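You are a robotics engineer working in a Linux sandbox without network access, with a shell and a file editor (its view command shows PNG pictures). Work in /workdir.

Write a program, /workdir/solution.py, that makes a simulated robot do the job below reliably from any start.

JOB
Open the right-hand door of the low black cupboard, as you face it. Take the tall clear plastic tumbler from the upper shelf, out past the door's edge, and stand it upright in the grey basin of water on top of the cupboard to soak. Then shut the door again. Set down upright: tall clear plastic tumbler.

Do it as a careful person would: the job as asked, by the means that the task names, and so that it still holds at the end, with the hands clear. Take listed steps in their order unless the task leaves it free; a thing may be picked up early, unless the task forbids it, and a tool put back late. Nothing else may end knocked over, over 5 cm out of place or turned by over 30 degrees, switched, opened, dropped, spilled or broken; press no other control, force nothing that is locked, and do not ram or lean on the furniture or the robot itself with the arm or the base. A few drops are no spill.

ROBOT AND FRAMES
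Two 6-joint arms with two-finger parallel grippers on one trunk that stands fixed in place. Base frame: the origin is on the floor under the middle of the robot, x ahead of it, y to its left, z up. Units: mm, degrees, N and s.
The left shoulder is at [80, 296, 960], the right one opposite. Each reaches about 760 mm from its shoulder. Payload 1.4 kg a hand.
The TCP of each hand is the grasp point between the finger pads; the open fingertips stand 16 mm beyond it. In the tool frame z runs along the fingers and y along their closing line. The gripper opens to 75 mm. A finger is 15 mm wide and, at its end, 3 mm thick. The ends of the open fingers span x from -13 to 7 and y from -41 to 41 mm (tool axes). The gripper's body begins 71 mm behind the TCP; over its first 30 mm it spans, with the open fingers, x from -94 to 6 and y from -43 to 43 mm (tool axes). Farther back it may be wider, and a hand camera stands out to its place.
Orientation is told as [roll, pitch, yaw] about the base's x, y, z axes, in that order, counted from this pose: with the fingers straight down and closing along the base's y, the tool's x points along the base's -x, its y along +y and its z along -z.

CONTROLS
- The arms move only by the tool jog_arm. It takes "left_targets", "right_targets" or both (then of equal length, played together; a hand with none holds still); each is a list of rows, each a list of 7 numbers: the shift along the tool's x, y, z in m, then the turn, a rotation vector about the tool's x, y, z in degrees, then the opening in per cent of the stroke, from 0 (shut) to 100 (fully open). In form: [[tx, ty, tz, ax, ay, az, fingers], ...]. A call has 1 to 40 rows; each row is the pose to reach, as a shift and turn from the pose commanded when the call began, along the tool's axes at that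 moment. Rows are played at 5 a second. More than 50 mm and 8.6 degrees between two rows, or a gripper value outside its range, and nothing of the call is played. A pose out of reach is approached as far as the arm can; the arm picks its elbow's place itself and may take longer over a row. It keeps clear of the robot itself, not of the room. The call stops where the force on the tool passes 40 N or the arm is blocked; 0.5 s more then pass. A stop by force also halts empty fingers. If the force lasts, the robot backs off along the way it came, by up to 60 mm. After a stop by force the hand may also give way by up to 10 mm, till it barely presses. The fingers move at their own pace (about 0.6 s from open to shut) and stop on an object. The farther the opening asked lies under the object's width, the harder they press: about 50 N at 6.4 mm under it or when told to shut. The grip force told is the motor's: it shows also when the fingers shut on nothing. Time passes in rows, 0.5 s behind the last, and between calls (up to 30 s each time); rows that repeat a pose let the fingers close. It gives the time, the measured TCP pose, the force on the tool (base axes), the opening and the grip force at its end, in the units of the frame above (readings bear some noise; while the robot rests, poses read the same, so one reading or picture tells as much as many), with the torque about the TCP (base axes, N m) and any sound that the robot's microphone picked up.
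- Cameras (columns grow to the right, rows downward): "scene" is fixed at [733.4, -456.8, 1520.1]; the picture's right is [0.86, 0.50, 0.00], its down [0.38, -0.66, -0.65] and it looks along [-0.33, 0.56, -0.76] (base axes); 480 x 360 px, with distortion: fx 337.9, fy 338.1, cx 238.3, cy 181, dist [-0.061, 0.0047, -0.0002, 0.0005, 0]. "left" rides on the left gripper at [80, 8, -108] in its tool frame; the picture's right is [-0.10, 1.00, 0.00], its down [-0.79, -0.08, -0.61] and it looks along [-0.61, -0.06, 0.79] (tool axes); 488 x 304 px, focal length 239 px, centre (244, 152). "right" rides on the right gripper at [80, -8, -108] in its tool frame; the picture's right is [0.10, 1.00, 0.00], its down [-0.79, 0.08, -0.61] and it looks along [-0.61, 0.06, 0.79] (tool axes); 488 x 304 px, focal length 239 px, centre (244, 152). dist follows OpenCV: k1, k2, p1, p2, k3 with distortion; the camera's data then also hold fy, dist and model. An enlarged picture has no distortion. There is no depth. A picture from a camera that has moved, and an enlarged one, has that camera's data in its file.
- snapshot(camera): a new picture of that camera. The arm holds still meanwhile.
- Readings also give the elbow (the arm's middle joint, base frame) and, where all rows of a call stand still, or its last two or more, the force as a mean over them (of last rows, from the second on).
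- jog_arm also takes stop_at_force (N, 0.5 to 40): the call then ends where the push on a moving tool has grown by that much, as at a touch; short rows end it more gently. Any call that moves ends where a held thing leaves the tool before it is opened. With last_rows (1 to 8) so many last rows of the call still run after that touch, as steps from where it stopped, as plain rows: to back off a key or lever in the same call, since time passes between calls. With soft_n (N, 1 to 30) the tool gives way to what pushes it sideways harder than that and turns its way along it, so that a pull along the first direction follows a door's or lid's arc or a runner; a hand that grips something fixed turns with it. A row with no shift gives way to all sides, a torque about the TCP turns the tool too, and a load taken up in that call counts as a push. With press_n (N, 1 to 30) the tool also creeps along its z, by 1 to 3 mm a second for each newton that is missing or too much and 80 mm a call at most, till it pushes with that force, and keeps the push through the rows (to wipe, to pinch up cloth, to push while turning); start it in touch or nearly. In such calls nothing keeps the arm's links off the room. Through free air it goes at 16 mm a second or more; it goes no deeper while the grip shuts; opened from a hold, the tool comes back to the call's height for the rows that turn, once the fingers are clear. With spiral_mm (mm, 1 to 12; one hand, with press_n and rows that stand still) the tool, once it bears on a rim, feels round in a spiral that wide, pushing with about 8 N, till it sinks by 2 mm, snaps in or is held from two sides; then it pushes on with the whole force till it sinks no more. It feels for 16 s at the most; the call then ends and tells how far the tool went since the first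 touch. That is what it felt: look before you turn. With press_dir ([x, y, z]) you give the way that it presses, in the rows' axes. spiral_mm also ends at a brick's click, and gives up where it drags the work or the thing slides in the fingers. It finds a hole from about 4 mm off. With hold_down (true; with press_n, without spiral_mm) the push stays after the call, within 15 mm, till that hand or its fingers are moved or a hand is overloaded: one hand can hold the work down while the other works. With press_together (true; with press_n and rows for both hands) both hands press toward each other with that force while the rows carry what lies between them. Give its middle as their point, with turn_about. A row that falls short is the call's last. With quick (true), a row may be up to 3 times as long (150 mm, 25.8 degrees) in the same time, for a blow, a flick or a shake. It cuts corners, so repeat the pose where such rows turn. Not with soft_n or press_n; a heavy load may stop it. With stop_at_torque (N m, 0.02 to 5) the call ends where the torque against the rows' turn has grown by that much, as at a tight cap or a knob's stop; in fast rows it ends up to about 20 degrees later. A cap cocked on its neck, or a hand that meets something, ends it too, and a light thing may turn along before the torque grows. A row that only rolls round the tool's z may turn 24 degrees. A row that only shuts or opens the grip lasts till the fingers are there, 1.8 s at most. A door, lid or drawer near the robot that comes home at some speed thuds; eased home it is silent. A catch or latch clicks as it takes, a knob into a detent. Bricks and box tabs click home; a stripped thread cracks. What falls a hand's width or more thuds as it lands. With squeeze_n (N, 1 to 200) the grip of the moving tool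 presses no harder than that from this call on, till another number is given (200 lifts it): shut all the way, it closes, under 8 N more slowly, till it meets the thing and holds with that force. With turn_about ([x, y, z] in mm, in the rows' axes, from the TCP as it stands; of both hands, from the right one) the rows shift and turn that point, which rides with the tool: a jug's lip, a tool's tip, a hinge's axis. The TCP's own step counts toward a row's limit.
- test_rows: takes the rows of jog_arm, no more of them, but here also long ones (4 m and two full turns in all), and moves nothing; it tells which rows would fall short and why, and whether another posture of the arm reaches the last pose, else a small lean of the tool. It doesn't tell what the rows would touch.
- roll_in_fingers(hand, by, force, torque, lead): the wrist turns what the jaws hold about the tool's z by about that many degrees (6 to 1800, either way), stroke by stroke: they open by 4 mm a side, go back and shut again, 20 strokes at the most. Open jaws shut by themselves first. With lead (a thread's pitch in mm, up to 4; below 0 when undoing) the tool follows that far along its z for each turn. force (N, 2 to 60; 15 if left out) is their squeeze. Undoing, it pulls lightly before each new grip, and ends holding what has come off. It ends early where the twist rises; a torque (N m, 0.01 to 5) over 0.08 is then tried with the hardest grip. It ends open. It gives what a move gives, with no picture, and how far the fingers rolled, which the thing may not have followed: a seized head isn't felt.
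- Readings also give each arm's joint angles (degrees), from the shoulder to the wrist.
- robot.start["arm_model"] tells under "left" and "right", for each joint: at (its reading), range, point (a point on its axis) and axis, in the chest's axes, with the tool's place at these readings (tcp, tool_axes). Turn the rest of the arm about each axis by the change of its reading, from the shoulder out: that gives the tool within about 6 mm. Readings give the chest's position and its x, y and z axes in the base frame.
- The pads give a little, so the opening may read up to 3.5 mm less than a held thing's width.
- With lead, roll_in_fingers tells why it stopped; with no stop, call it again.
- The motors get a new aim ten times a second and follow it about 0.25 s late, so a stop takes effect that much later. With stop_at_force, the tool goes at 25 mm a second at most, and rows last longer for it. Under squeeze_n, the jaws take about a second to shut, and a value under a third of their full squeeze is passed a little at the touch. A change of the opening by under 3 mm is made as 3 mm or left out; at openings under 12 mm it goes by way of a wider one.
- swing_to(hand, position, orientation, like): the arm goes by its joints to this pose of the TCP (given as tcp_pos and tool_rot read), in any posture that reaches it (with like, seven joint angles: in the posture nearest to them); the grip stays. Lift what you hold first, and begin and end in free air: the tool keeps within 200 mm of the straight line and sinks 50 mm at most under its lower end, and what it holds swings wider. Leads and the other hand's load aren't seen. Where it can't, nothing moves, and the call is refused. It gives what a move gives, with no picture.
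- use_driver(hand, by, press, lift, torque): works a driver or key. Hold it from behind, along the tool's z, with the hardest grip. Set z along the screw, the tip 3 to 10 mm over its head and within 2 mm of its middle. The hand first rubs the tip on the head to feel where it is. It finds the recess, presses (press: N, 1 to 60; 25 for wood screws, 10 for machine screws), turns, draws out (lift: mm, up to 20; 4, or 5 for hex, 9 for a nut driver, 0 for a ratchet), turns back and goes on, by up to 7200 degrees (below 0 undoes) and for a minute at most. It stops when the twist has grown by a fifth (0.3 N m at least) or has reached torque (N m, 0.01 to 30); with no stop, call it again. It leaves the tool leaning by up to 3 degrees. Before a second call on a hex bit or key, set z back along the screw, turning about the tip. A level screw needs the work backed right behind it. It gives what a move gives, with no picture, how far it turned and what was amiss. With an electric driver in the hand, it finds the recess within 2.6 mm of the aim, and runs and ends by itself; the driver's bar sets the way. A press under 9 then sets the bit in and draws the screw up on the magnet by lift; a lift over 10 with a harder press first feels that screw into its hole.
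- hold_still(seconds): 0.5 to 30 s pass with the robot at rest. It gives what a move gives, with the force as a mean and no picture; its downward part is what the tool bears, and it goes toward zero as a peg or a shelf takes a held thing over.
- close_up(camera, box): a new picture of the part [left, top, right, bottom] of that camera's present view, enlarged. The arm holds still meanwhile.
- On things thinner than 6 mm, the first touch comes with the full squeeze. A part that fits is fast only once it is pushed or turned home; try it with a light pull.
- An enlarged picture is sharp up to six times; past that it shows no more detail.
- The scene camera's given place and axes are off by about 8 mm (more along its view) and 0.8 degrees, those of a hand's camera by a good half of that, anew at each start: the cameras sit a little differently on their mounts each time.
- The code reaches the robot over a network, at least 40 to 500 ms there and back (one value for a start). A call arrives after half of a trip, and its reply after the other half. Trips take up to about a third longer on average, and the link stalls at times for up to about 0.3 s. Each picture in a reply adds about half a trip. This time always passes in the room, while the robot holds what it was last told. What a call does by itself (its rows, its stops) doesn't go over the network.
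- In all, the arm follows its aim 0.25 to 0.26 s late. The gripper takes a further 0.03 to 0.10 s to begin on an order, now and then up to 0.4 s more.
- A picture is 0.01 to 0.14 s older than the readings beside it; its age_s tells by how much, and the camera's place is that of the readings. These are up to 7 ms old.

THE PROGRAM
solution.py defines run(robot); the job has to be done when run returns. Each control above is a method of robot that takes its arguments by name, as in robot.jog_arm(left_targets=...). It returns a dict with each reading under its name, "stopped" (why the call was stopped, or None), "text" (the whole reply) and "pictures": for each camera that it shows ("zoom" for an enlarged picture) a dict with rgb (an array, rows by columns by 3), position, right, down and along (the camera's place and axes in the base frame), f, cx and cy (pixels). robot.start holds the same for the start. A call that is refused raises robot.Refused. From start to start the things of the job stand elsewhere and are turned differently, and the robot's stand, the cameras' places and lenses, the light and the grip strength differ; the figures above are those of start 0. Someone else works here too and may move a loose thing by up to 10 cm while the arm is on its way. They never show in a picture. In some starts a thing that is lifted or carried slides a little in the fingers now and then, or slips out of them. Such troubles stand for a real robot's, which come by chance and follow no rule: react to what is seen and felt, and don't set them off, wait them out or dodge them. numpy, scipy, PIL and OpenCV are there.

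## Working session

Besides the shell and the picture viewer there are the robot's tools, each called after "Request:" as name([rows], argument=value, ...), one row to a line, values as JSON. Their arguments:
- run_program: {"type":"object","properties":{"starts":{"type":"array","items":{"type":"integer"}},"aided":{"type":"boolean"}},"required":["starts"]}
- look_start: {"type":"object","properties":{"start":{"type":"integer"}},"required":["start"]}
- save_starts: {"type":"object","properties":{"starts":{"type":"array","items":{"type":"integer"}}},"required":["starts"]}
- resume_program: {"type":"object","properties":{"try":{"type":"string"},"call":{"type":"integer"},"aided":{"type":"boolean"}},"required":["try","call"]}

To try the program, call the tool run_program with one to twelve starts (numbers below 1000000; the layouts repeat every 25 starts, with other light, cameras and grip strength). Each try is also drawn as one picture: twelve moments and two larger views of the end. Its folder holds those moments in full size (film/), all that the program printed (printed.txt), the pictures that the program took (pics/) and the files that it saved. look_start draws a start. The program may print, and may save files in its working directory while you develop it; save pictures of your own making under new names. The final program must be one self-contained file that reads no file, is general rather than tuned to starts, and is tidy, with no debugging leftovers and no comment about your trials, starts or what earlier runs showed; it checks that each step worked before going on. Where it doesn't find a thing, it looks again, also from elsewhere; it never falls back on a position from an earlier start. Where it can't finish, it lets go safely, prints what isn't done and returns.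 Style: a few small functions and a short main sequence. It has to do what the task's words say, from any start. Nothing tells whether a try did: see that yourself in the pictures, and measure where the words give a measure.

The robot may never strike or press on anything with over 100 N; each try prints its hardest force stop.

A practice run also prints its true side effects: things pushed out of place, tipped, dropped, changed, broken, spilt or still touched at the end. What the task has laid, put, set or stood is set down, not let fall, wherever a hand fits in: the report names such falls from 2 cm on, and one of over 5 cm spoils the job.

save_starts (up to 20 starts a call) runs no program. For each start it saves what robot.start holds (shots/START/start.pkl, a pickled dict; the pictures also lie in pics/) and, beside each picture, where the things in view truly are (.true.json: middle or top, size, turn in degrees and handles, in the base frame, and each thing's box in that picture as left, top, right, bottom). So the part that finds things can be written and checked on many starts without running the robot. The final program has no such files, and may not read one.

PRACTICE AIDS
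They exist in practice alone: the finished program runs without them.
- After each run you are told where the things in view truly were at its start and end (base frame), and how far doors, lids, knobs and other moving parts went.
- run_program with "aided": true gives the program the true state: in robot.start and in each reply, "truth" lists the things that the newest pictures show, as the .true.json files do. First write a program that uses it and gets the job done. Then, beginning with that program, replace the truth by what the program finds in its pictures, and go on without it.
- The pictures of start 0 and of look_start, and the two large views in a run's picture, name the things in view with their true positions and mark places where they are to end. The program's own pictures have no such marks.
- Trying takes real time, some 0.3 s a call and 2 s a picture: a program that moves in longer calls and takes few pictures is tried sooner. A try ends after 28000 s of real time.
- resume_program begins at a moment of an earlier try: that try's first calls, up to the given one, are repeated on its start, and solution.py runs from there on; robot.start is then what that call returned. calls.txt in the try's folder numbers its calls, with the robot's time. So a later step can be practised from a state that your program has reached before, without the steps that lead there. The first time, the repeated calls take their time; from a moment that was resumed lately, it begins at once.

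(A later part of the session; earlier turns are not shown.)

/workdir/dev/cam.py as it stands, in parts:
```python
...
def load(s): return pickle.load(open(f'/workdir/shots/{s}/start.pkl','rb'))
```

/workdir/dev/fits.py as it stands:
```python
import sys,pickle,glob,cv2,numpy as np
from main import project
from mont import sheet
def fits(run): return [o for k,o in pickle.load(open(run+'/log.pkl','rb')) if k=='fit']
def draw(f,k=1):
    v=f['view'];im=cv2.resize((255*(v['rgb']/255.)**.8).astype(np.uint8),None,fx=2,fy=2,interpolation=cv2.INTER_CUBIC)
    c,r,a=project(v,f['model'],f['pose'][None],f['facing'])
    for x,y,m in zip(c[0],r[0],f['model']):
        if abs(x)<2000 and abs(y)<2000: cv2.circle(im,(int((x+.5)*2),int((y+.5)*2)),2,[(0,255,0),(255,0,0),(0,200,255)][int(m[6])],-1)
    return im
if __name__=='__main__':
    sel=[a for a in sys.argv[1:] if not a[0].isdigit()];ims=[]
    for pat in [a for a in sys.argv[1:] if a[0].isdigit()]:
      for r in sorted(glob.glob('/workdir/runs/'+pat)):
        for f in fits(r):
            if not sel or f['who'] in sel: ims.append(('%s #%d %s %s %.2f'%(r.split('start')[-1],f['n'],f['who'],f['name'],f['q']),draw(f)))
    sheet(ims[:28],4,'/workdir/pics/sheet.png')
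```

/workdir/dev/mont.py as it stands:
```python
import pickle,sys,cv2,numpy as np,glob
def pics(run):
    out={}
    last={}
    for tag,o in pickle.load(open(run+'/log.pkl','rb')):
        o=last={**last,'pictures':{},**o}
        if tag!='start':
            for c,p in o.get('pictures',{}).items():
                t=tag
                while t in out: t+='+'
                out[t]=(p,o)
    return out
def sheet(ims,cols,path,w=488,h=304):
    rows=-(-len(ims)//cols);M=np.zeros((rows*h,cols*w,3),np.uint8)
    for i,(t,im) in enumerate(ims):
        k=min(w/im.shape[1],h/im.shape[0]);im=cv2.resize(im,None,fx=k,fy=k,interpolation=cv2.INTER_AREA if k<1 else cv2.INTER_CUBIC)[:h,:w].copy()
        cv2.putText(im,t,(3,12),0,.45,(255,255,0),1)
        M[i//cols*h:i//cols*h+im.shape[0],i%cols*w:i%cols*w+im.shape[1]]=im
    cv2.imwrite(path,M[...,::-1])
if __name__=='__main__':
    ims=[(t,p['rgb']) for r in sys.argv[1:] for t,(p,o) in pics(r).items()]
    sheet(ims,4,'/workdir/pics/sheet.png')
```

Request:
run_program(starts=[41,29,33,40,44,49,35,39], aided=true)

```text
start 41: the program ran to its end; ended at 150 s after 110 calls; force stops 0; side effects: none; picture: runs/015_start41/film.png
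truly, at the start (base frame, mm): right black cupboard door middle [498.0, 259.0, 441.0], turned to 0.0 degrees (shut 0.0, open 108.0); water basin top [610.0, 298.0, 804.0], turned -4.0 degrees; carton right flap middle [467.0, 504.0, 994.0], turned to -0.0 degrees (shut 0.0, open 200.0); carton front flap middle [397.0, 537.0, 998.0], turned to -0.0 degrees (shut 0.0, open 200.0); water basin middle [610.0, 298.0, 829.0], turned -4.0 degrees; spares carton middle [431.0, 559.0, 896.0], turned -57.0 degrees; carton back flap middle [465.0, 581.0, 998.0], turned to -0.0 degrees (shut 0.0, open 200.0)
truly, at the end (base frame, mm): right black cupboard door middle [435.0, 89.0, 441.0], turned to 54.1 degrees (shut 0.0, open 108.0); tall tumbler middle [620.0, 299.0, 874.0], turned -57.0 degrees; water basin top [610.0, 298.0, 804.0], turned -4.0 degrees; carton right flap middle [467.0, 504.0, 994.0], turned to -0.0 degrees (shut 0.0, open 200.0); carton front flap middle [397.0, 537.0, 998.0], turned to -0.0 degrees (shut 0.0, open 200.0); carton back flap middle [465.0, 581.0, 998.0], turned to -0.0 degrees (shut 0.0, open 200.0); spares carton middle [431.0, 559.0, 896.0], turned -57.0 degrees; water basin middle [610.0, 298.0, 829.0], turned -4.0 degrees
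truly, parts that move: right black cupboard door turns from 0 (shut) to 108 (open) degrees: 0 at the start, 0 to 88.9 on the way, 54.1 at the end; carton right flap turns from 0 (shut) to 200 (open) degrees: -0 at the start, -0 to -0 on the way, -0 at the end; carton front flap turns from 0 (shut) to 200 (open) degrees: -0 at the start, -0 to -0 on the way, -0 at the end; carton back flap turns from 0 (shut) to 200 (open) degrees: -0 at the start, -0 to -0 on the way, -0 at the end; left black cupboard door turns from 0 (shut) to 108 (open) degrees: 0 at the start, 0 to 0 on the way, 0 at the end
 336, in swing_door
    hand.move(*((pos, aim(heading, pitch)) for pos, heading, pitch in grips))
    ~~~~~~~~~^^^^^^^^^^^^^^^^^^^^^^^^^^^^^^^^^^^^^^^^^^^^^^^^^^^^^^^^^^^^^^^^
  File "solution.py", line 229, in move
    self.read(reply)
    ~~~~~~~~~^^^^^^^
  File "solution.py", line 581, in _r
    _read(self,o)
    ~~~~~^^^^^^^^
  File "solution.py", line 208, in read
    raise Trouble(f"the {self.side} hand was stopped: {reply['stopped']}")
<run_path>.Trouble: the right hand was stopped: stopped in row 13 (right hand): the held thing left the tool; the commanded pose is now the measured one

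start 29: the program ran to its end; ended at 113 s after 81 calls; force stops 0; side effects: none; picture: runs/015_start29/film.png
truly, at the start (base frame, mm): right black cupboard door middle [569.0, 189.0, 441.0], turned to 0.0 degrees (shut 0.0, open 108.0); water basin top [736.0, 360.0, 804.0], turned 102.0 degrees; carton front flap middle [468.0, 466.0, 998.0], turned to -0.0 degrees (shut 0.0, open 200.0); carton right flap middle [537.0, 434.0, 994.0], turned to -0.0 degrees (shut 0.0, open 200.0); spares carton middle [502.0, 488.0, 896.0], turned -57.0 degrees; carton back flap middle [536.0, 510.0, 998.0], turned to -0.0 degrees (shut 0.0, open 200.0)
truly, at the end (base frame, mm): right black cupboard door middle [569.0, 189.0, 441.0], turned to 0.0 degrees (shut 0.0, open 108.0); tall tumbler middle [739.0, 360.0, 874.0], turned 57.0 degrees; water basin top [736.0, 360.0, 804.0], turned 102.0 degrees; carton front flap middle [468.0, 466.0, 998.0], turned to -0.0 degrees (shut 0.0, open 200.0); carton right flap middle [537.0, 434.0, 994.0], turned to -0.0 degrees (shut 0.0, open 200.0); carton back flap middle [536.0, 510.0, 998.0], turned to -0.0 degrees (shut 0.0, open 200.0); spares carton middle [502.0, 488.0, 896.0], turned -57.0 degrees; left black cupboard door middle [287.0, 470.0, 441.0], turned to 0.0 degrees (shut 0.0, open 108.0); water basin middle [736.0, 360.0, 829.0], turned 102.0 degrees
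truly, parts that move: right black cupboard door turns from 0 (shut) to 108 (open) degrees: 0 at the start, 0 to 88.4 on the way, 0 at the end; carton front flap turns from 0 (shut) to 200 (open) degrees: -0 at the start, -0 to -0 on the way, -0 at the end; carton right flap turns from 0 (shut) to 200 (open) degrees: -0 at the start, -0 to -0 on the way, -0 at the end; carton back flap turns from 0 (shut) to 200 (open) degrees: -0 at the start, -0 to -0 on the way, -0 at the end; left black cupboard door turns from 0 (shut) to 108 (open) degrees: 0 at the start, 0 to 0 on the way, 0 at the end

start 33: the program ran to its end; ended at 115 s after 81 calls; force stops 0; side effects: none; picture: runs/015_start33/film.png
truly, at the start (base frame, mm): right black cupboard door middle [463.0, 224.0, 441.0], turned to 0.0 degrees (shut 0.0, open 108.0); water basin top [584.0, 351.0, 804.0], turned 68.0 degrees; carton right flap middle [431.0, 469.0, 994.0], turned to -0.0 degrees (shut 0.0, open 200.0); carton front flap middle [362.0, 501.0, 998.0], turned to -0.0 degrees (shut 0.0, open 200.0); spares carton middle [396.0, 523.0, 896.0], turned -57.0 degrees; carton back flap middle [430.0, 545.0, 998.0], turned to -0.0 degrees (shut 0.0, open 200.0); water basin middle [584.0, 351.0, 829.0], turned 68.0 degrees
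truly, at the end (base frame, mm): right black cupboard door middle [463.0, 223.0, 441.0], turned to 0.1 degrees (shut 0.0, open 108.0); tall tumbler middle [594.0, 347.0, 874.0], turned 88.0 degrees; water basin top [584.0, 351.0, 804.0], turned 68.0 degrees; carton right flap middle [431.0, 469.0, 994.0], turned to -0.0 degrees (shut 0.0, open 200.0); carton front flap middle [362.0, 501.0, 998.0], turned to -0.0 degrees (shut 0.0, open 200.0); carton back flap middle [430.0, 545.0, 998.0], turned to -0.0 degrees (shut 0.0, open 200.0); water basin middle [584.0, 351.0, 829.0], turned 68.0 degrees; spares carton middle [396.0, 523.0, 896.0], turned -57.0 degrees; left black cupboard door middle [181.0, 506.0, 441.0], turned to 0.0 degrees (shut 0.0, open 108.0)
truly, parts that move: right black cupboard door turns from 0 (shut) to 108 (open) degrees: 0 at the start, 0 to 89.3 on the way, 0.1 at the end; carton right flap turns from 0 (shut) to 200 (open) degrees: -0 at the start, -0 to -0 on the way, -0 at the end; carton front flap turns from 0 (shut) to 200 (open) degrees: -0 at the start, -0 to -0 on the way, -0 at the end; carton back flap turns from 0 (shut) to 200 (open) degrees: -0 at the start, -0 to -0 on the way, -0 at the end; left black cupboard door turns from 0 (shut) to 108 (open) degrees: 0 at the start, 0 to 0 on the way, 0 at the end
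Not done: the tumbler was not seen standing in the basin

start 40: the program ran to its end; ended at 114 s after 78 calls; force stops 0; side effects: none; picture: runs/015_start40/film.png
truly, at the start (base frame, mm): right black cupboard door middle [534.0, 153.0, 441.0], turned to 0.0 degrees (shut 0.0, open 108.0); water basin top [737.0, 229.0, 804.0], turned -89.0 degrees; carton front flap middle [433.0, 430.0, 998.0], turned to -0.0 degrees (shut 0.0, open 200.0); carton right flap middle [502.0, 398.0, 994.0], turned to -0.0 degrees (shut 0.0, open 200.0); spares carton middle [467.0, 453.0, 896.0], turned -57.0 degrees; carton back flap middle [501.0, 475.0, 998.0], turned to -0.0 degrees (shut 0.0, open 200.0)
truly, at the end (base frame, mm): right black cupboard door middle [534.0, 153.0, 441.0], turned to 0.0 degrees (shut 0.0, open 108.0); tall tumbler middle [734.0, 213.0, 874.0], turned -140.0 degrees; water basin top [737.0, 229.0, 804.0], turned -89.0 degrees; carton front flap middle [433.0, 430.0, 998.0], turned to -0.0 degrees (shut 0.0, open 200.0); carton right flap middle [502.0, 398.0, 994.0], turned to -0.0 degrees (shut 0.0, open 200.0); carton back flap middle [501.0, 475.0, 998.0], turned to -0.0 degrees (shut 0.0, open 200.0); spares carton middle [467.0, 453.0, 896.0], turned -57.0 degrees; left black cupboard door middle [252.0, 435.0, 441.0], turned to 0.0 degrees (shut 0.0, open 108.0); water basin middle [737.0, 229.0, 829.0], turned -89.0 degrees
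truly, parts that move: right black cupboard door turns from 0 (shut) to 108 (open) degrees: 0 at the start, 0 to 87.9 on the way, 0 at the end; carton front flap turns from 0 (shut) to 200 (open) degrees: -0 at the start, -0 to -0 on the way, -0 at the end; carton right flap turns from 0 (shut) to 200 (open) degrees: -0 at the start, -0 to -0 on the way, -0 at the end; carton back flap turns from 0 (shut) to 200 (open) degrees: -0 at the start, -0 to -0 on the way, -0 at the end; left black cupboard door turns from 0 (shut) to 108 (open) degrees: 0 at the start, 0 to 0 on the way, 0 at the end

start 44: the program ran to its end; ended at 116 s after 78 calls; force stops 0; side effects: none; picture: runs/015_start44/film.png
truly, at the start (base frame, mm): right black cupboard door middle [499.0, 189.0, 441.0], turned to 0.0 degrees (shut 0.0, open 108.0); carton front flap middle [397.0, 466.0, 998.0], turned to -0.0 degrees (shut 0.0, open 200.0); carton right flap middle [467.0, 434.0, 994.0], turned to -0.0 degrees (shut 0.0, open 200.0); spares carton middle [431.0, 488.0, 896.0], turned -57.0 degrees; carton back flap middle [465.0, 510.0, 998.0], turned to -0.0 degrees (shut 0.0, open 200.0); water basin middle [698.0, 352.0, 829.0], turned 12.0 degrees
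truly, at the end (base frame, mm): right black cupboard door middle [499.0, 189.0, 441.0], turned to -0.0 degrees (shut 0.0, open 108.0); tall tumbler middle [699.0, 357.0, 874.0], turned 95.0 degrees; water basin top [698.0, 352.0, 804.0], turned 12.0 degrees; carton front flap middle [397.0, 466.0, 998.0], turned to -0.0 degrees (shut 0.0, open 200.0); carton right flap middle [467.0, 434.0, 994.0], turned to -0.0 degrees (shut 0.0, open 200.0); carton back flap middle [465.0, 510.0, 998.0], turned to -0.0 degrees (shut 0.0, open 200.0); spares carton middle [431.0, 488.0, 896.0], turned -57.0 degrees; left black cupboard door middle [217.0, 470.0, 441.0], turned to 0.0 degrees (shut 0.0, open 108.0); water basin middle [698.0, 352.0, 829.0], turned 12.0 degrees
truly, parts that move: right black cupboard door turns from 0 (shut) to 108 (open) degrees: 0 at the start, 0 to 88.5 on the way, -0 at the end; carton front flap turns from 0 (shut) to 200 (open) degrees: -0 at the start, -0 to -0 on the way, -0 at the end; carton right flap turns from 0 (shut) to 200 (open) degrees: -0 at the start, -0 to -0 on the way, -0 at the end; carton back flap turns from 0 (shut) to 200 (open) degrees: -0 at the start, -0 to -0 on the way, -0 at the end; left black cupboard door turns from 0 (shut) to 108 (open) degrees: 0 at the start, 0 to 0 on the way, 0 at the end

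start 49: the program ran to its end; ended at 116 s after 83 calls; force stops 0; side effects: none; picture: runs/015_start49/film.png
truly, at the start (base frame, mm): right black cupboard door middle [534.0, 224.0, 441.0], turned to 0.0 degrees (shut 0.0, open 108.0); water basin top [646.0, 318.0, 804.0], turned 34.0 degrees; carton front flap middle [432.0, 501.0, 998.0], turned to -0.0 degrees (shut 0.0, open 200.0); carton right flap middle [502.0, 469.0, 994.0], turned to -0.0 degrees (shut 0.0, open 200.0); spares carton middle [466.0, 523.0, 896.0], turned -57.0 degrees; carton back flap middle [501.0, 546.0, 998.0], turned to -0.0 degrees (shut 0.0, open 200.0); water basin middle [646.0, 318.0, 829.0], turned 34.0 degrees
truly, at the end (base frame, mm): right black cupboard door middle [534.0, 224.0, 441.0], turned to -0.0 degrees (shut 0.0, open 108.0); tall tumbler middle [654.0, 295.0, 874.0], turned 63.0 degrees; water basin top [646.0, 318.0, 804.0], turned 34.0 degrees; carton front flap middle [432.0, 501.0, 998.0], turned to -0.0 degrees (shut 0.0, open 200.0); carton right flap middle [502.0, 469.0, 994.0], turned to -0.0 degrees (shut 0.0, open 200.0); water basin middle [646.0, 318.0, 829.0], turned 34.0 degrees; carton back flap middle [501.0, 546.0, 998.0], turned to -0.0 degrees (shut 0.0, open 200.0); spares carton middle [466.0, 523.0, 896.0], turned -57.0 degrees; left black cupboard door middle [252.0, 506.0, 441.0], turned to 0.0 degrees (shut 0.0, open 108.0)
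truly, parts that move: right black cupboard door turns from 0 (shut) to 108 (open) degrees: 0 at the start, 0 to 88.8 on the way, -0 at the end; carton front flap turns from 0 (shut) to 200 (open) degrees: -0 at the start, -0 to -0 on the way, -0 at the end; carton right flap turns from 0 (shut) to 200 (open) degrees: -0 at the start, -0 to -0 on the way, -0 at the end; carton back flap turns from 0 (shut) to 200 (open) degrees: -0 at the start, -0 to -0 on the way, -0 at the end; left black cupboard door turns from 0 (shut) to 108 (open) degrees: 0 at the start, 0 to 0 on the way, 0 at the end

start 35: the program ran to its end; ended at 90 s after 68 calls; force stops 0; side effects: none; picture: runs/015_start35/film.png
truly, at the start (base frame, mm): right black cupboard door middle [499.0, 189.0, 441.0], turned to 0.0 degrees (shut 0.0, open 108.0); water basin top [696.0, 236.0, 804.0], turned 168.0 degrees; carton front flap middle [397.0, 466.0, 998.0], turned to -0.0 degrees (shut 0.0, open 200.0); carton right flap middle [467.0, 434.0, 994.0], turned to -0.0 degrees (shut 0.0, open 200.0); spares carton middle [431.0, 488.0, 896.0], turned -57.0 degrees; carton back flap middle [465.0, 510.0, 998.0], turned to -0.0 degrees (shut 0.0, open 200.0); water basin middle [696.0, 236.0, 829.0], turned 168.0 degrees
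truly, at the end (base frame, mm): right black cupboard door middle [454.0, -47.0, 441.0], turned to 73.8 degrees (shut 0.0, open 108.0); tall tumbler middle [698.0, 231.0, 874.0], turned -85.0 degrees; water basin top [696.0, 236.0, 804.0], turned 168.0 degrees; carton front flap middle [397.0, 466.0, 998.0], turned to -0.0 degrees (shut 0.0, open 200.0); carton right flap middle [467.0, 434.0, 994.0], turned to -0.0 degrees (shut 0.0, open 200.0); carton back flap middle [465.0, 510.0, 998.0], turned to -0.0 degrees (shut 0.0, open 200.0); spares carton middle [431.0, 488.0, 896.0], turned -57.0 degrees
truly, parts that move: right black cupboard door turns from 0 (shut) to 108 (open) degrees: 0 at the start, 0 to 87.5 on the way, 73.8 at the end; carton front flap turns from 0 (shut) to 200 (open) degrees: -0 at the start, -0 to -0 on the way, -0 at the end; carton right flap turns from 0 (shut) to 200 (open) degrees: -0 at the start, -0 to -0 on the way, -0 at the end; carton back flap turns from 0 (shut) to 200 (open) degrees: -0 at the start, -0 to -0 on the way, -0 at the end; left black cupboard door turns from 0 (shut) to 108 (open) degrees: 0 at the start, 0 to 0 on the way, -0 at the end
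e 336, in swing_door
    hand.move(*((pos, aim(heading, pitch)) for pos, heading, pitch in grips))
    ~~~~~~~~~^^^^^^^^^^^^^^^^^^^^^^^^^^^^^^^^^^^^^^^^^^^^^^^^^^^^^^^^^^^^^^^^
  File "solution.py", line 229, in move
    self.read(reply)
    ~~~~~~~~~^^^^^^^
  File "solution.py", line 581, in _r
    _read(self,o)
    ~~~~~^^^^^^^^
  File "solution.py", line 208, in read
    raise Trouble(f"the {self.side} hand was stopped: {reply['stopped']}")
<run_path>.Trouble: the right hand was stopped: stopped in row 5 (right hand): the held thing left the tool; the commanded pose is now the measured one

start 39: the program ran to its end; ended at 96 s after 71 calls; force stops 0; side effects: none; picture: runs/015_start39/film.png
truly, at the start (base frame, mm): right black cupboard door middle [534.0, 224.0, 441.0], turned to 0.0 degrees (shut 0.0, open 108.0); carton front flap middle [433.0, 501.0, 998.0], turned to -0.0 degrees (shut 0.0, open 200.0); spares carton middle [467.0, 523.0, 896.0], turned -57.0 degrees; carton back flap middle [501.0, 545.0, 998.0], turned to -0.0 degrees (shut 0.0, open 200.0)
truly, at the end (base frame, mm): right black cupboard door middle [469.0, 85.0, 441.0], turned to 45.2 degrees (shut 0.0, open 108.0); tall tumbler middle [725.0, 345.0, 874.0], turned -103.0 degrees; water basin top [727.0, 346.0, 804.0], turned -32.0 degrees; carton front flap middle [433.0, 501.0, 998.0], turned to -0.0 degrees (shut 0.0, open 200.0); carton right flap middle [502.0, 469.0, 994.0], turned to -0.0 degrees (shut 0.0, open 200.0); carton back flap middle [501.0, 545.0, 998.0], turned to -0.0 degrees (shut 0.0, open 200.0); spares carton middle [467.0, 523.0, 896.0], turned -57.0 degrees
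truly, parts that move: right black cupboard door turns from 0 (shut) to 108 (open) degrees: 0 at the start, 0 to 88.1 on the way, 45.2 at the end; carton front flap turns from 0 (shut) to 200 (open) degrees: -0 at the start, -0 to -0 on the way, -0 at the end; carton back flap turns from 0 (shut) to 200 (open) degrees: -0 at the start, -0 to -0 on the way, -0 at the end; carton right flap turns from 0 (shut) to 200 (open) degrees: -0 at the start, -0 to -0 on the way, -0 at the end; left black cupboard door turns from 0 (shut) to 108 (open) degrees: 0 at the start, 0 to 0 on the way, 0 at the end
 336, in swing_door
    hand.move(*((pos, aim(heading, pitch)) for pos, heading, pitch in grips))
    ~~~~~~~~~^^^^^^^^^^^^^^^^^^^^^^^^^^^^^^^^^^^^^^^^^^^^^^^^^^^^^^^^^^^^^^^^
  File "solution.py", line 229, in move
    self.read(reply)
    ~~~~~~~~~^^^^^^^
  File "solution.py", line 581, in _r
    _read(self,o)
    ~~~~~^^^^^^^^
  File "solution.py", line 208, in read
    raise Trouble(f"the {self.side} hand was stopped: {reply['stopped']}")
<run_path>.Trouble: the right hand was stopped: stopped in row 15 (right hand): the held thing left the tool; the commanded pose is now the measured one
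```

```bash
cd /workdir/dev; python rep.py '015*'; cd ../runs; for s in 41 35 39; do echo $s; grep -h " r \[" 015_start$s/notes.txt | tail -n +5| cut -c1-130; done
```

```text
015_start29 find_cD:61 grip_hD:58,54 find_bB:74,73 calibrF:86 find_tT:53 close_T:59,64,48,61,53 held_tT:58,39 check_B:80 check_T:35
       plan [46. 20. 0.] local [ 85. 213. 450.] hinge [691. 45. 2.] yaw 46.0
      tumbler [(24, [585.0, 245.0, 519.0])]
      width 54.8..56.5 stems [116, 113] tilts [[-4.0, 5.0], [-4.0, 7.0]]
015_start33 find_cD:69 grip_hD:70,61 find_bB:69,75 calibrF:64 find_tT:55 close_T:53,76,69,71,55 held_tT:49,47 check_B:81 check_T:17
       plan [75.5 20. 0. ] local [113. 358. 448.] hinge [597. 89. 1.] yaw 45.5
      tumbler [(24, [425.0, 407.0, 519.0]), (34, [433.0, 407.0, 521.0])]
      width 54.9..55.1 stems [119, 119] tilts [[-4.0, -4.0], [-5.0, -4.0]]
      PRINTED Not done: the tumbler was not seen standing in the basin
015_start35 find_cD:60 grip_hD:68,58 find_bB:71,55 calibrF:85 find_tT:55 close_T:69,79,72,65,59 held_tT:38,47 check_B:74 check_T:27
       plan [76.3 24. 5. ] local [ 79. 351. 450.] hinge [623. 42. 3.] yaw 46.3
       68 shut_door t90 r [ 350. -188. 677.] hd 87 pt 34 err [ 24. -422. -6.] 19 F [ 0. -1. 1.] w 0.0 STOP stopped in row 5 (right hand): the held thing left the tool; the commanded pose is now the measured one 
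      tumbler [(24, [425.0, 339.0, 519.0])]
      width 55.6..55.8 stems [108, 106] tilts [[-1.0, 2.0], [1.0, 1.0]]
      PRINTED   _read(self,o)
    ~~~~~^^^^^^^^
  File "solution.py", line 208, in read
    raise Trouble(f"the {self.side} hand was stopped: {reply['stopped']}")
<run_path>.Trouble: the right hand was stopped: stopped in row 5 (right hand): the held thing left the tool; the commanded pose is now the measured one
015_start39 find_cD:68 grip_hD:73,57 find_bB:78,76 calibrF:87 find_tT:60 close_T:53,79,75,62,55 held_tT:48,36 check_B:79 check_T:35
       plan [82.1 20. 5. ] local [ 88. 360. 454.] hinge [659. 81. -1.] yaw 46.1
       71 shut_door t96 r [314. 7. 681.] hd 100 pt 28 err [ -44. -261. 2.] 28 F [ 1. -2. 1.] w 0.0 STOP stopped in row 15 (right hand): the held thing left the tool; the commanded pose is now the measured one 
      tumbler [(24, [455.0, 380.0, 519.0])]
      width 54.8..55.5 stems [110, 103] tilts [[-1.0, 0.0], [-2.0, 2.0]]
      PRINTED  _read(self,o)
    ~~~~~^^^^^^^^
  File "solution.py", line 208, in read
    raise Trouble(f"the {self.side} hand was stopped: {reply['stopped']}")
<run_path>.Trouble: the right hand was stopped: stopped in row 15 (right hand): the held thing left the tool; the commanded pose is now the measured one
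015_start40 find_cD:63 grip_hD:73,57 find_bB:71,62 calibrF:86 find_tT:48 close_T:50,66,47,40,41 held_tT:42,34 check_B:80 check_T:30
       plan [45.3 20. 0. ] local [112. 169. 452.] hinge [661. 10. 2.] yaw 45.3
      tumbler [(24, [616.0, 207.0, 519.0])]
      width 55.7..55.7 stems [113, 117] tilts [[-2.0, 1.0], [1.0, 2.0]]
015_start41 find_cD:68 grip_hD:76,69 find_bB:77,60 calibrF:85,86,86,85 find_tT:28,29,43,28,25,38,32,35,34,33,39 close_T:53,43,31,32,28,57,65,71,63,40 held_tT:47,42 check_B:75 check_T:41
       25 find_tumbler t37 l [337. 209. 615.] hd 19 pt 41 err [ 7. -6. 2.] 3 F [ 0. -2. 1.] w 75.1 ["left hand out of reach, approached as far as the arm can: row 6 (row 6: the arm would meet the robot's body; short by 5.0 mm 
       plan [46.8 20. 0. ] local [ 90. 107. 453.] hinge [624. 118. 2.] yaw 46.8
       29 close_in t43 l [504. 164. 583.] hd 47 pt 35 err [-19. 0. 0.] 3 F [-1. 1. 1.] w 75.1 STOP stopped in row 5 (left hand): the arm was blocked; the commanded pose is now the measured one 
       35 find_tumbler t50 l [338. 209. 614.] hd 20 pt 41 err [ 8. -6. 1.] 3 F [ 1. -1. 2.] w 75.1 ["left hand out of reach, approached as far as the arm can: row 6 (row 6: the arm would meet the robot's body; short by 5.0 mm 
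       plan [46.8 20. 0. ] local [ 96. 104. 455.] hinge [624. 118. 2.] yaw 46.8
       41 close_in t58 l [519. 173. 574.] hd 46 pt 33 err [-50. -24. 2.] 14 F [ 2. -0. -1.] w 75.1 STOP stopped in row 2 (left hand): the arm was blocked; the commanded pose is now the measured one 
       47 find_tumbler t66 l [337. 209. 616.] hd 19 pt 42 err [ 7. -6. 3.] 3 F [ 1. -2. 3.] w 75.1 ["left hand out of reach, approached as far as the arm can: row 6 (row 6: the arm would meet the robot's body; short by 5.0 mm 
       plan [16.8 20. 0. ] local [148. 78. 460.] hinge [624. 118. 2.] yaw 46.8
       62 find_tumbler t87 l [335. 212. 613.] hd 20 pt 42 err [ 4. -3. 0.] 3 F [ 1. -2. 2.] w 75.1 ["left hand out of reach, approached as far as the arm can: row 7 (row 7: the arm would meet the robot's body; short by 5.0 mm 
       plan [46.8 20. 0. ] local [103. 110. 451.] hinge [624. 118. 2.] yaw 46.8
      110 shut_door t150 r [278. -4. 671.] hd 107 pt 32 err [ -45. -309. -11.] 33 F [-0. 0. 0.] w 0.0 STOP stopped in row 13 (right hand): the held thing left the tool; the commanded pose is now the measured one 
      tumbler [(24, [607.0, 257.0, 519.0]), (54, [615.0, 259.0, 521.0]), (56, [620.0, 258.0, 522.0]), (61, [608.0, 263.0, 519.0])]
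      width 55.4..55.4 stems [110, 111] tilts [[1.0, -2.0], [1.0, -0.0]]
      PRINTED  _read(self,o)
    ~~~~~^^^^^^^^
  File "solution.py", line 208, in read
    raise Trouble(f"the {self.side} hand was stopped: {reply['stopped']}")
<run_path>.Trouble: the right hand was stopped: stopped in row 13 (right hand): the held thing left the tool; the commanded pose is now the measured one
015_start44 find_cD:69 grip_hD:67,60 find_bB:74,72 calibrF:86 find_tT:55 close_T:59,70,46,68,63 held_tT:50,38 check_B:76 check_T:28
       plan [78.1 20. 5. ] local [ 92. 356. 453.] hinge [628. 52. 2.] yaw 45.1
      tumbler [(24, [443.0, 366.0, 519.0])]
      width 54.9..55.5 stems [110, 112] tilts [[-1.0, -0.0], [0.0, 1.0]]
015_start49 find_cD:65 grip_hD:67,58 find_bB:77,69 calibrF:87 find_tT:32,28,50 close_T:49,63,58,63,48 held_tT:50,30 check_B:77 check_T:37
       plan [39.7 20. 0. ] local [ 74. 115. 442.] hinge [664. 77. 3.] yaw 45.7
      tumbler [(24, [639.0, 214.0, 519.0])]
      width 55.4..55.9 stems [109, 109] tilts [[1.0, -1.0], [-4.0, -1.0]]
41
  9 grip_handle    t10 r [337. 332. 682.] hd 70 pt 19 err [1. 2. 8.] 1 F [ -4. -10.   7.] w 44.9  
 10 grip_handle    t13 r [341. 331. 682.] hd 69 pt 19 err [6. 1. 8.] 1 F [-1. -3.  3.] w 11.9  
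 11 open_door      t15 r [323. 303. 683.] hd 76 pt 20 err [4. 2. 1.] 2 F [ 5. 10. -7.] w 11.9  
 12 open_door      t16 r [293. 236. 681.] hd 88 pt 23 err [ 9.  0. -1.] 2 F [ 3.  4. -6.] w 11.9  
 13 open_door      t18 r [277. 162. 679.] hd 100 pt 25 err [ 5.  0. -4.] 1 F [ 2.  2. -6.] w 11.9  
 14 open_door      t19 r [278.  86. 677.] hd 104 pt 28 err [ 3.  0. -5.] 1 F [ 1.  1. -4.] w 11.6  
 15 open_door      t21 r [292.  13. 675.] hd 105 pt 30 err [-0. -0. -7.] 1 F [-1.  2. -8.] w 11.9  
 16 open_door      t22 r [318. -56. 674.] hd 103 pt 32 err [-4. -2. -8.] 1 F [  3.   3. -10.] w 11.9  
 17 open_door      t24 r [ 354. -117.  674.] hd 98 pt 34 err [-10.  -3.  -9.] 2 F [-2.  0. -5.] w 11.9  
 18 open_door      t25 r [ 400. -169.  674.] hd 95 pt 37 err [-15.  -5.  -9.] 3 F [-4.  0. -1.] w 11.6  
110 shut_door      t150 r [278.  -4. 671.] hd 107 pt 32 err [ -45. -309.  -11.] 33 F [-0.  0.  0.] w 0.0 STOP stopped in row 13 (r
35
  9 grip_handle    t10 r [340. 258. 684.] hd 67 pt 19 err [2. 0. 7.] 1 F [-2. -4.  4.] w 45.0  
 10 grip_handle    t12 r [342. 258. 683.] hd 67 pt 19 err [4. 0. 6.] 1 F [-0. -1.  2.] w 12.0  
 11 open_door      t14 r [324. 230. 684.] hd 73 pt 20 err [3. 2. 1.] 1 F [ 1.  2. -4.] w 12.0  
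 12 open_door      t16 r [294. 162. 683.] hd 85 pt 23 err [ 6.  0. -0.] 1 F [ 2.  3. -3.] w 12.0  
 13 open_door      t17 r [278.  89. 682.] hd 96 pt 25 err [ 2.  2. -2.] 1 F [ 1.  2. -4.] w 12.0  
 14 open_door      t18 r [277.  13. 680.] hd 99 pt 27 err [ 0. -0. -3.] 2 F [-1.  3. -6.] w 11.7  
 15 open_door      t20 r [289. -58. 679.] hd 99 pt 29 err [-3.  2. -4.] 2 F [ 2.  1. -6.] w 11.8  
 16 open_door      t21 r [ 313. -127.  677.] hd 94 pt 31 err [-8.  1. -6.] 1 F [-0.  0. -3.] w 11.8  
 17 open_door      t23 r [ 348. -187.  677.] hd 88 pt 34 err [-14.  -0.  -6.] 2 F [-5.  1.  2.] w 11.7  
 18 open_door      t25 r [ 395. -242.  677.] hd 85 pt 37 err [-17.  -4.  -6.] 4 F [-2. -1.  1.] w 10.8  
 68 shut_door      t90 r [ 350. -188.  677.] hd 87 pt 34 err [  24. -422.   -6.] 19 F [ 0. -1.  1.] w 0.0 STOP stopped in row 5 (r
39
  9 grip_handle    t10 r [377. 298. 680.] hd 66 pt 19 err [3. 1. 7.] 1 F [-4. -9.  6.] w 45.0  
 10 grip_handle    t13 r [379. 298. 679.] hd 66 pt 19 err [ 5. -0.  7.] 1 F [ -5. -10.   8.] w 11.9  
 11 open_door      t15 r [362. 269. 681.] hd 71 pt 20 err [4. 2. 1.] 2 F [ 4.  6. -4.] w 11.8  
 12 open_door      t16 r [330. 202. 680.] hd 84 pt 22 err [3. 2. 1.] 1 F [ 2.  4. -4.] w 11.8  
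 13 open_door      t18 r [313. 131. 678.] hd 95 pt 24 err [-0.  4. -1.] 2 F [ 0.  3. -2.] w 11.8  
 14 open_door      t19 r [310.  59. 678.] hd 99 pt 27 err [-2.  6. -2.] 2 F [-1.  2. -4.] w 11.7  
 15 open_door      t20 r [323. -17. 677.] hd 100 pt 28 err [-3.  3. -3.] 3 F [ 2.  2. -8.] w 11.9  
 16 open_door      t22 r [348. -85. 676.] hd 97 pt 30 err [-6.  3. -4.] 4 F [-4.  0. -3.] w 11.8  
 17 open_door      t24 r [ 387. -150.  675.] hd 91 pt 34 err [-8. -3. -4.] 2 F [-4. -2. -0.] w 12.2  
 18 open_door      t25 r [ 436. -206.  674.] hd 88 pt 36 err [-10.  -7.  -5.] 2 F [-7. -1.  3.] w 12.1  
 71 shut_door      t96 r [314.   7. 681.] hd 100 pt 28 err [ -44. -261.    2.] 28 F [ 1. -2.  1.] w 0.0 STOP stopped in row 15 (ri
```

```bash
cd /workdir/dev; python fits.py '015_start41' find_tumbler close_in; sed -n '28,80p' ../runs/015_start41/notes.txt | cut -c1-150; python - <<'E'
import pickle
L=[x for x in pickle.load(open('/workdir/runs/015_start41/log.pkl','rb')) if x[0]!='fit']
print(L[28][1]['text'])
print(L[40][1]['left_joint angles'],L[40][1]['left_elbow'])
E
```

```text
    fit find_tumbler ['TUMBLER'] q 0.43 [607.4 256.8 455.7  46.8   2.7   0.9] -guess [  48. -114.    4.]
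    plan [46.8 20.   0. ] local [ 90. 107. 453.] hinge [624. 118.   2.] yaw 46.8
 29 close_in       t43 l [504. 164. 583.] hd 47 pt 35 err [-19.   0.   0.] 3 F [-1.  1.  1.] w 75.1 STOP stopped in row 5 (left hand): the arm was blo
 30 take_tumbler   t44 l [504. 164. 583.] hd 47 pt 35 err [-0. -0. -0.] 0 F [-2.  1.  1.] w 75.1  
 31 take_tumbler   t46 l [388. 164. 609.] hd 64 pt 42 err [-1.  4. -3.] 1 F [ 2. -2. -4.] w 75.1  
 32 find_tumbler   t47 l [365. 182. 610.] hd 47 pt 42 err [-2.  2. -2.] 0 F [ 1. -3. -6.] w 75.1  
    fit calibrate ['FINGERTIPS'] q 0.86 [365.3 182.7 609.7  -0.    0.    0. ] -guess [ 0.  0. -0.]
    fit find_tumbler ['TUMBLER'] q 0.28 [616.5 260.2 457.1  46.8   2.5   0.6] -guess [  58. -110.    6.]
 35 find_tumbler   t50 l [338. 209. 614.] hd 20 pt 41 err [ 8. -6.  1.] 3 F [ 1. -1.  2.] w 75.1  ["left hand out of reach, approached as far as the a
    fit find_tumbler ['TUMBLER'] q 0.25 [617.1 261.5 461.3  46.8   0.6  -0.5] -guess [  58. -109.   10.]
 37 find_tumbler   t54 l [389. 162. 616.] hd 64 pt 42 err [-0.  2.  3.] 0 F [-2.  3.  3.] w 75.1  
    fit find_tumbler ['TUMBLER'] q 0.38 [613.8 259.3 457.6  46.8   3.    0.1] -guess [  55. -111.    6.]
    plan [46.8 20.   0. ] local [ 96. 104. 455.] hinge [624. 118.   2.] yaw 46.8
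 39 close_in       t56 l [513. 169. 578.] hd 46 pt 35 err [-15.   3.  -5.] 2 F [-10.   6.   8.] w 75.1  
    fit close_in ['TUMBLER'] q 0.53 [604.4 254.  454.3  46.8   1.7   2.9] -guess [-9. -5. -3.]
 41 close_in       t58 l [519. 173. 574.] hd 46 pt 33 err [-50. -24.   2.] 14 F [ 2. -0. -1.] w 75.1 STOP stopped in row 2 (left hand): the arm was bl
 42 take_tumbler   t58 l [519. 173. 574.] hd 46 pt 33 err [-0.  0.  0.] 0 F [ 1. -0. -1.] w 75.1  
 43 take_tumbler   t61 l [389. 163. 610.] hd 64 pt 42 err [ 0.  3. -2.] 0 F [ 3. -3. -6.] w 75.1  
 44 find_tumbler   t63 l [364. 183. 609.] hd 47 pt 42 err [-3.  3. -4.] 1 F [ 1. -3. -5.] w 75.1  
    fit calibrate ['FINGERTIPS'] q 0.86 [364.7 183.  608.5   0.    0.   -0. ] -guess [ 0. -0. -0.]
    fit find_tumbler ['TUMBLER'] q 0.32 [609.2 257.5 456.9  46.8   2.9   1.4] -guess [  50. -113.    5.]
 47 find_tumbler   t66 l [337. 209. 616.] hd 19 pt 42 err [ 7. -6.  3.] 3 F [ 1. -2.  3.] w 75.1  ["left hand out of reach, approached as far as the a
    fit find_tumbler ['TUMBLER'] q 0.35 [668.  279.9 462.3  46.8   2.8  -0.4] -guess [109. -91.  11.]
    plan [16.8 20.   0. ] local [148.  78. 460.] hinge [624. 118.   2.] yaw 46.8
 49 close_in       t69 l [548. 244. 592.] hd 15 pt 33 err [-1. -0.  2.] 0 F [-3.  0.  5.] w 75.1  
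    fit close_in ['TUMBLER'] q 0.43 [688.9 288.8 460.7  46.8   1.8   3.1] -guess [21.  9. -2.]
 51 close_in       t71 l [616. 266. 571.] hd 15 pt 18 err [-1. -1. -1.] 1 F [-3.  1.  6.] w 75.1  
    fit close_in ['TUMBLER'] q 0.31 [690.  292.9 464.6  46.8   2.4   3.5] -guess [1. 4. 4.]
 53 close_in       t73 l [649. 281. 582.] hd 16 pt 17 err [1. 0. 4.] 0 F [-4.  0.  4.] w 75.1  
    fit close_in ['TUMBLER'] q 0.32 [681.2 286.7 467.4  46.8   1.2   3.8] -guess [-9. -6.  3.]
 55 close_in       t75 l [658. 280. 581.] hd 16 pt 17 err [2. 1. 4.] 0 F [-5. -0.  6.] w 75.1  
    fit close_in ['TUMBLER'] q 0.28 [670.6 278.8 477.2  46.8   0.2   4.2] -guess [-11.  -8.  10.]
 57 take_tumbler   t76 l [658. 280. 581.] hd 16 pt 17 err [2. 1. 4.] 0 F [-5.  0.  4.] w 75.1  
 58 take_tumbler   t82 l [334. 214. 610.] hd 20 pt 42 err [-3.  5. -5.] 1 F [ 0.  0. -5.] w 75.1  
 59 find_tumbler   t84 l [364. 184. 609.] hd 47 pt 43 err [-3.  3. -4.] 1 F [ 0.  1. -1.] w 75.1  
    fit calibrate ['FINGERTIPS'] q 0.85 [363.4 183.3 608.7  -0.   -0.   -0. ] -guess [-0. -0. -0.]
    fit find_tumbler ['TUMBLER'] q 0.34 [614.7 265.2 462.   46.8   3.6   0.2] -guess [  56. -105.   11.]
 62 find_tumbler   t87 l [335. 212. 613.] hd 20 pt 42 err [ 4. -3.  0.] 3 F [ 1. -2.  2.] w 75.1  ["left hand out of reach, approached as far as the a
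    fit find_tumbler ['TUMBLER'] q 0.33 [664.4 286.8 457.2  46.8   2.4   0.5] -guess [105. -84.   6.]
 64 find_tumbler   t90 l [388. 161. 613.] hd 64 pt 42 err [-1.  1.  0.] 0 F [-1.  3.  3.] w 75.1  
    fit find_tumbler ['TUMBLER'] q 0.39 [614.  268.3 453.8  46.8   3.4   0.8] -guess [  55. -102.    2.]
    plan [46.8 20.   0. ] local [103. 110. 451.] hinge [624. 118.   2.] yaw 46.8
 66 close_in       t92 l [529. 177. 582.] hd 45 pt 34 err [-0.  0.  1.] 0 F [-0. -0.  4.] w 75.1  
    fit close_in ['TUMBLER'] q 0.57 [604.2 260.  452.5  46.8   1.3   4. ] -guess [-10.  -8.  -1.]
 68 close_in       t94 l [551. 202. 563.] hd 45 pt 19 err [-2. -2. -2.] 1 F [-2.  1.  0.] w 75.1  
    fit close_in ['TUMBLER'] q 0.65 [604.8 261.7 456.1  46.8   1.5   4. ] -guess [1. 2. 4.]
 70 close_in       t96 l [574. 230. 570.] hd 46 pt 18 err [-2. -1. -1.] 0 F [-5.  2.  4.] w 75.1  
    fit close_in ['TUMBLER'] q 0.71 [603.  260.3 456.3  46.8   1.5   3.7] -guess [-2. -1.  0.]
 72 close_in       t98 l [586. 242. 571.] hd 46 pt 18 err [-2. -1.  1.] 0 F [-4.  1.  5.] w 75.1  
    fit close_in ['TUMBLER'] q 0.63 [604.2 261.3 458.3  46.8   1.7   3.4] -guess [1. 1. 2.]
 74 close_in       t100 l [602. 258. 570.] hd 46 pt 18 err [-1. -1.  0.] 0 F [-5.  1.  6.] w 75.1  
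    fit close_in ['TUMBLER'] q 0.40 [604.3 261.9 459.3  46.8   1.9   3.8] -guess [0. 1. 1.]
 76 take_tumbler   t103 l [604. 258. 571.] hd 45 pt 18 err [ 0. -1.  1.] 0 F [-1. -1.  2.] w 55.4  
time: 42.9
left_tcp_pos: [503.6, 164.5, 582.9]
left_tool_rot: [-2.1, -54.8, 49.8]
left_ft_force: [-0.6, 0.8, 0.6]
left_torque: [0.0, -0.01, 0.02]
left_gripper_width: 75.1
left_grasp_force: 0.2
left_joint angles: [30.4, 80.3, 0.0, 83.8, -1.0, 143.0, 70.7]
left_elbow: [302.1, 157.9, 1005.1]
right_tcp_pos: [400.8, -170.3, 673.1]
right_tool_rot: [3.1, -52.8, 91.2]
right_ft_force: [0.3, 0.6, -0.1]
right_torque: [-0.12, -0.05, 0.04]
right_gripper_width: 11.6
right_grasp_force: 30.3
right_joint angles: [4.0, 56.2, 0.0, 110.3, 14.9, 37.2, -89.5]
right_elbow: [298.8, -282.9, 1107.1]
left joints allow a turn about the tool's z of: [190.0, -40.0]
the left forearm leant on something, up to 13 N
chest position: [-0.1, -0.0, 959.9]
chest axes: [[1.0, 0.0, 0.0], [0.0, 1.0, 0.0], [0.0, 0.0, 1.0]]
stops so far: 1
stopped in row 5 (left hand): the arm was blocked; the commanded pose is now the measured one
[29.1, 83.5, 0.0, 80.9, -5.9, 144.3, 64.2] [307.1, 162.8, 989.8]
```

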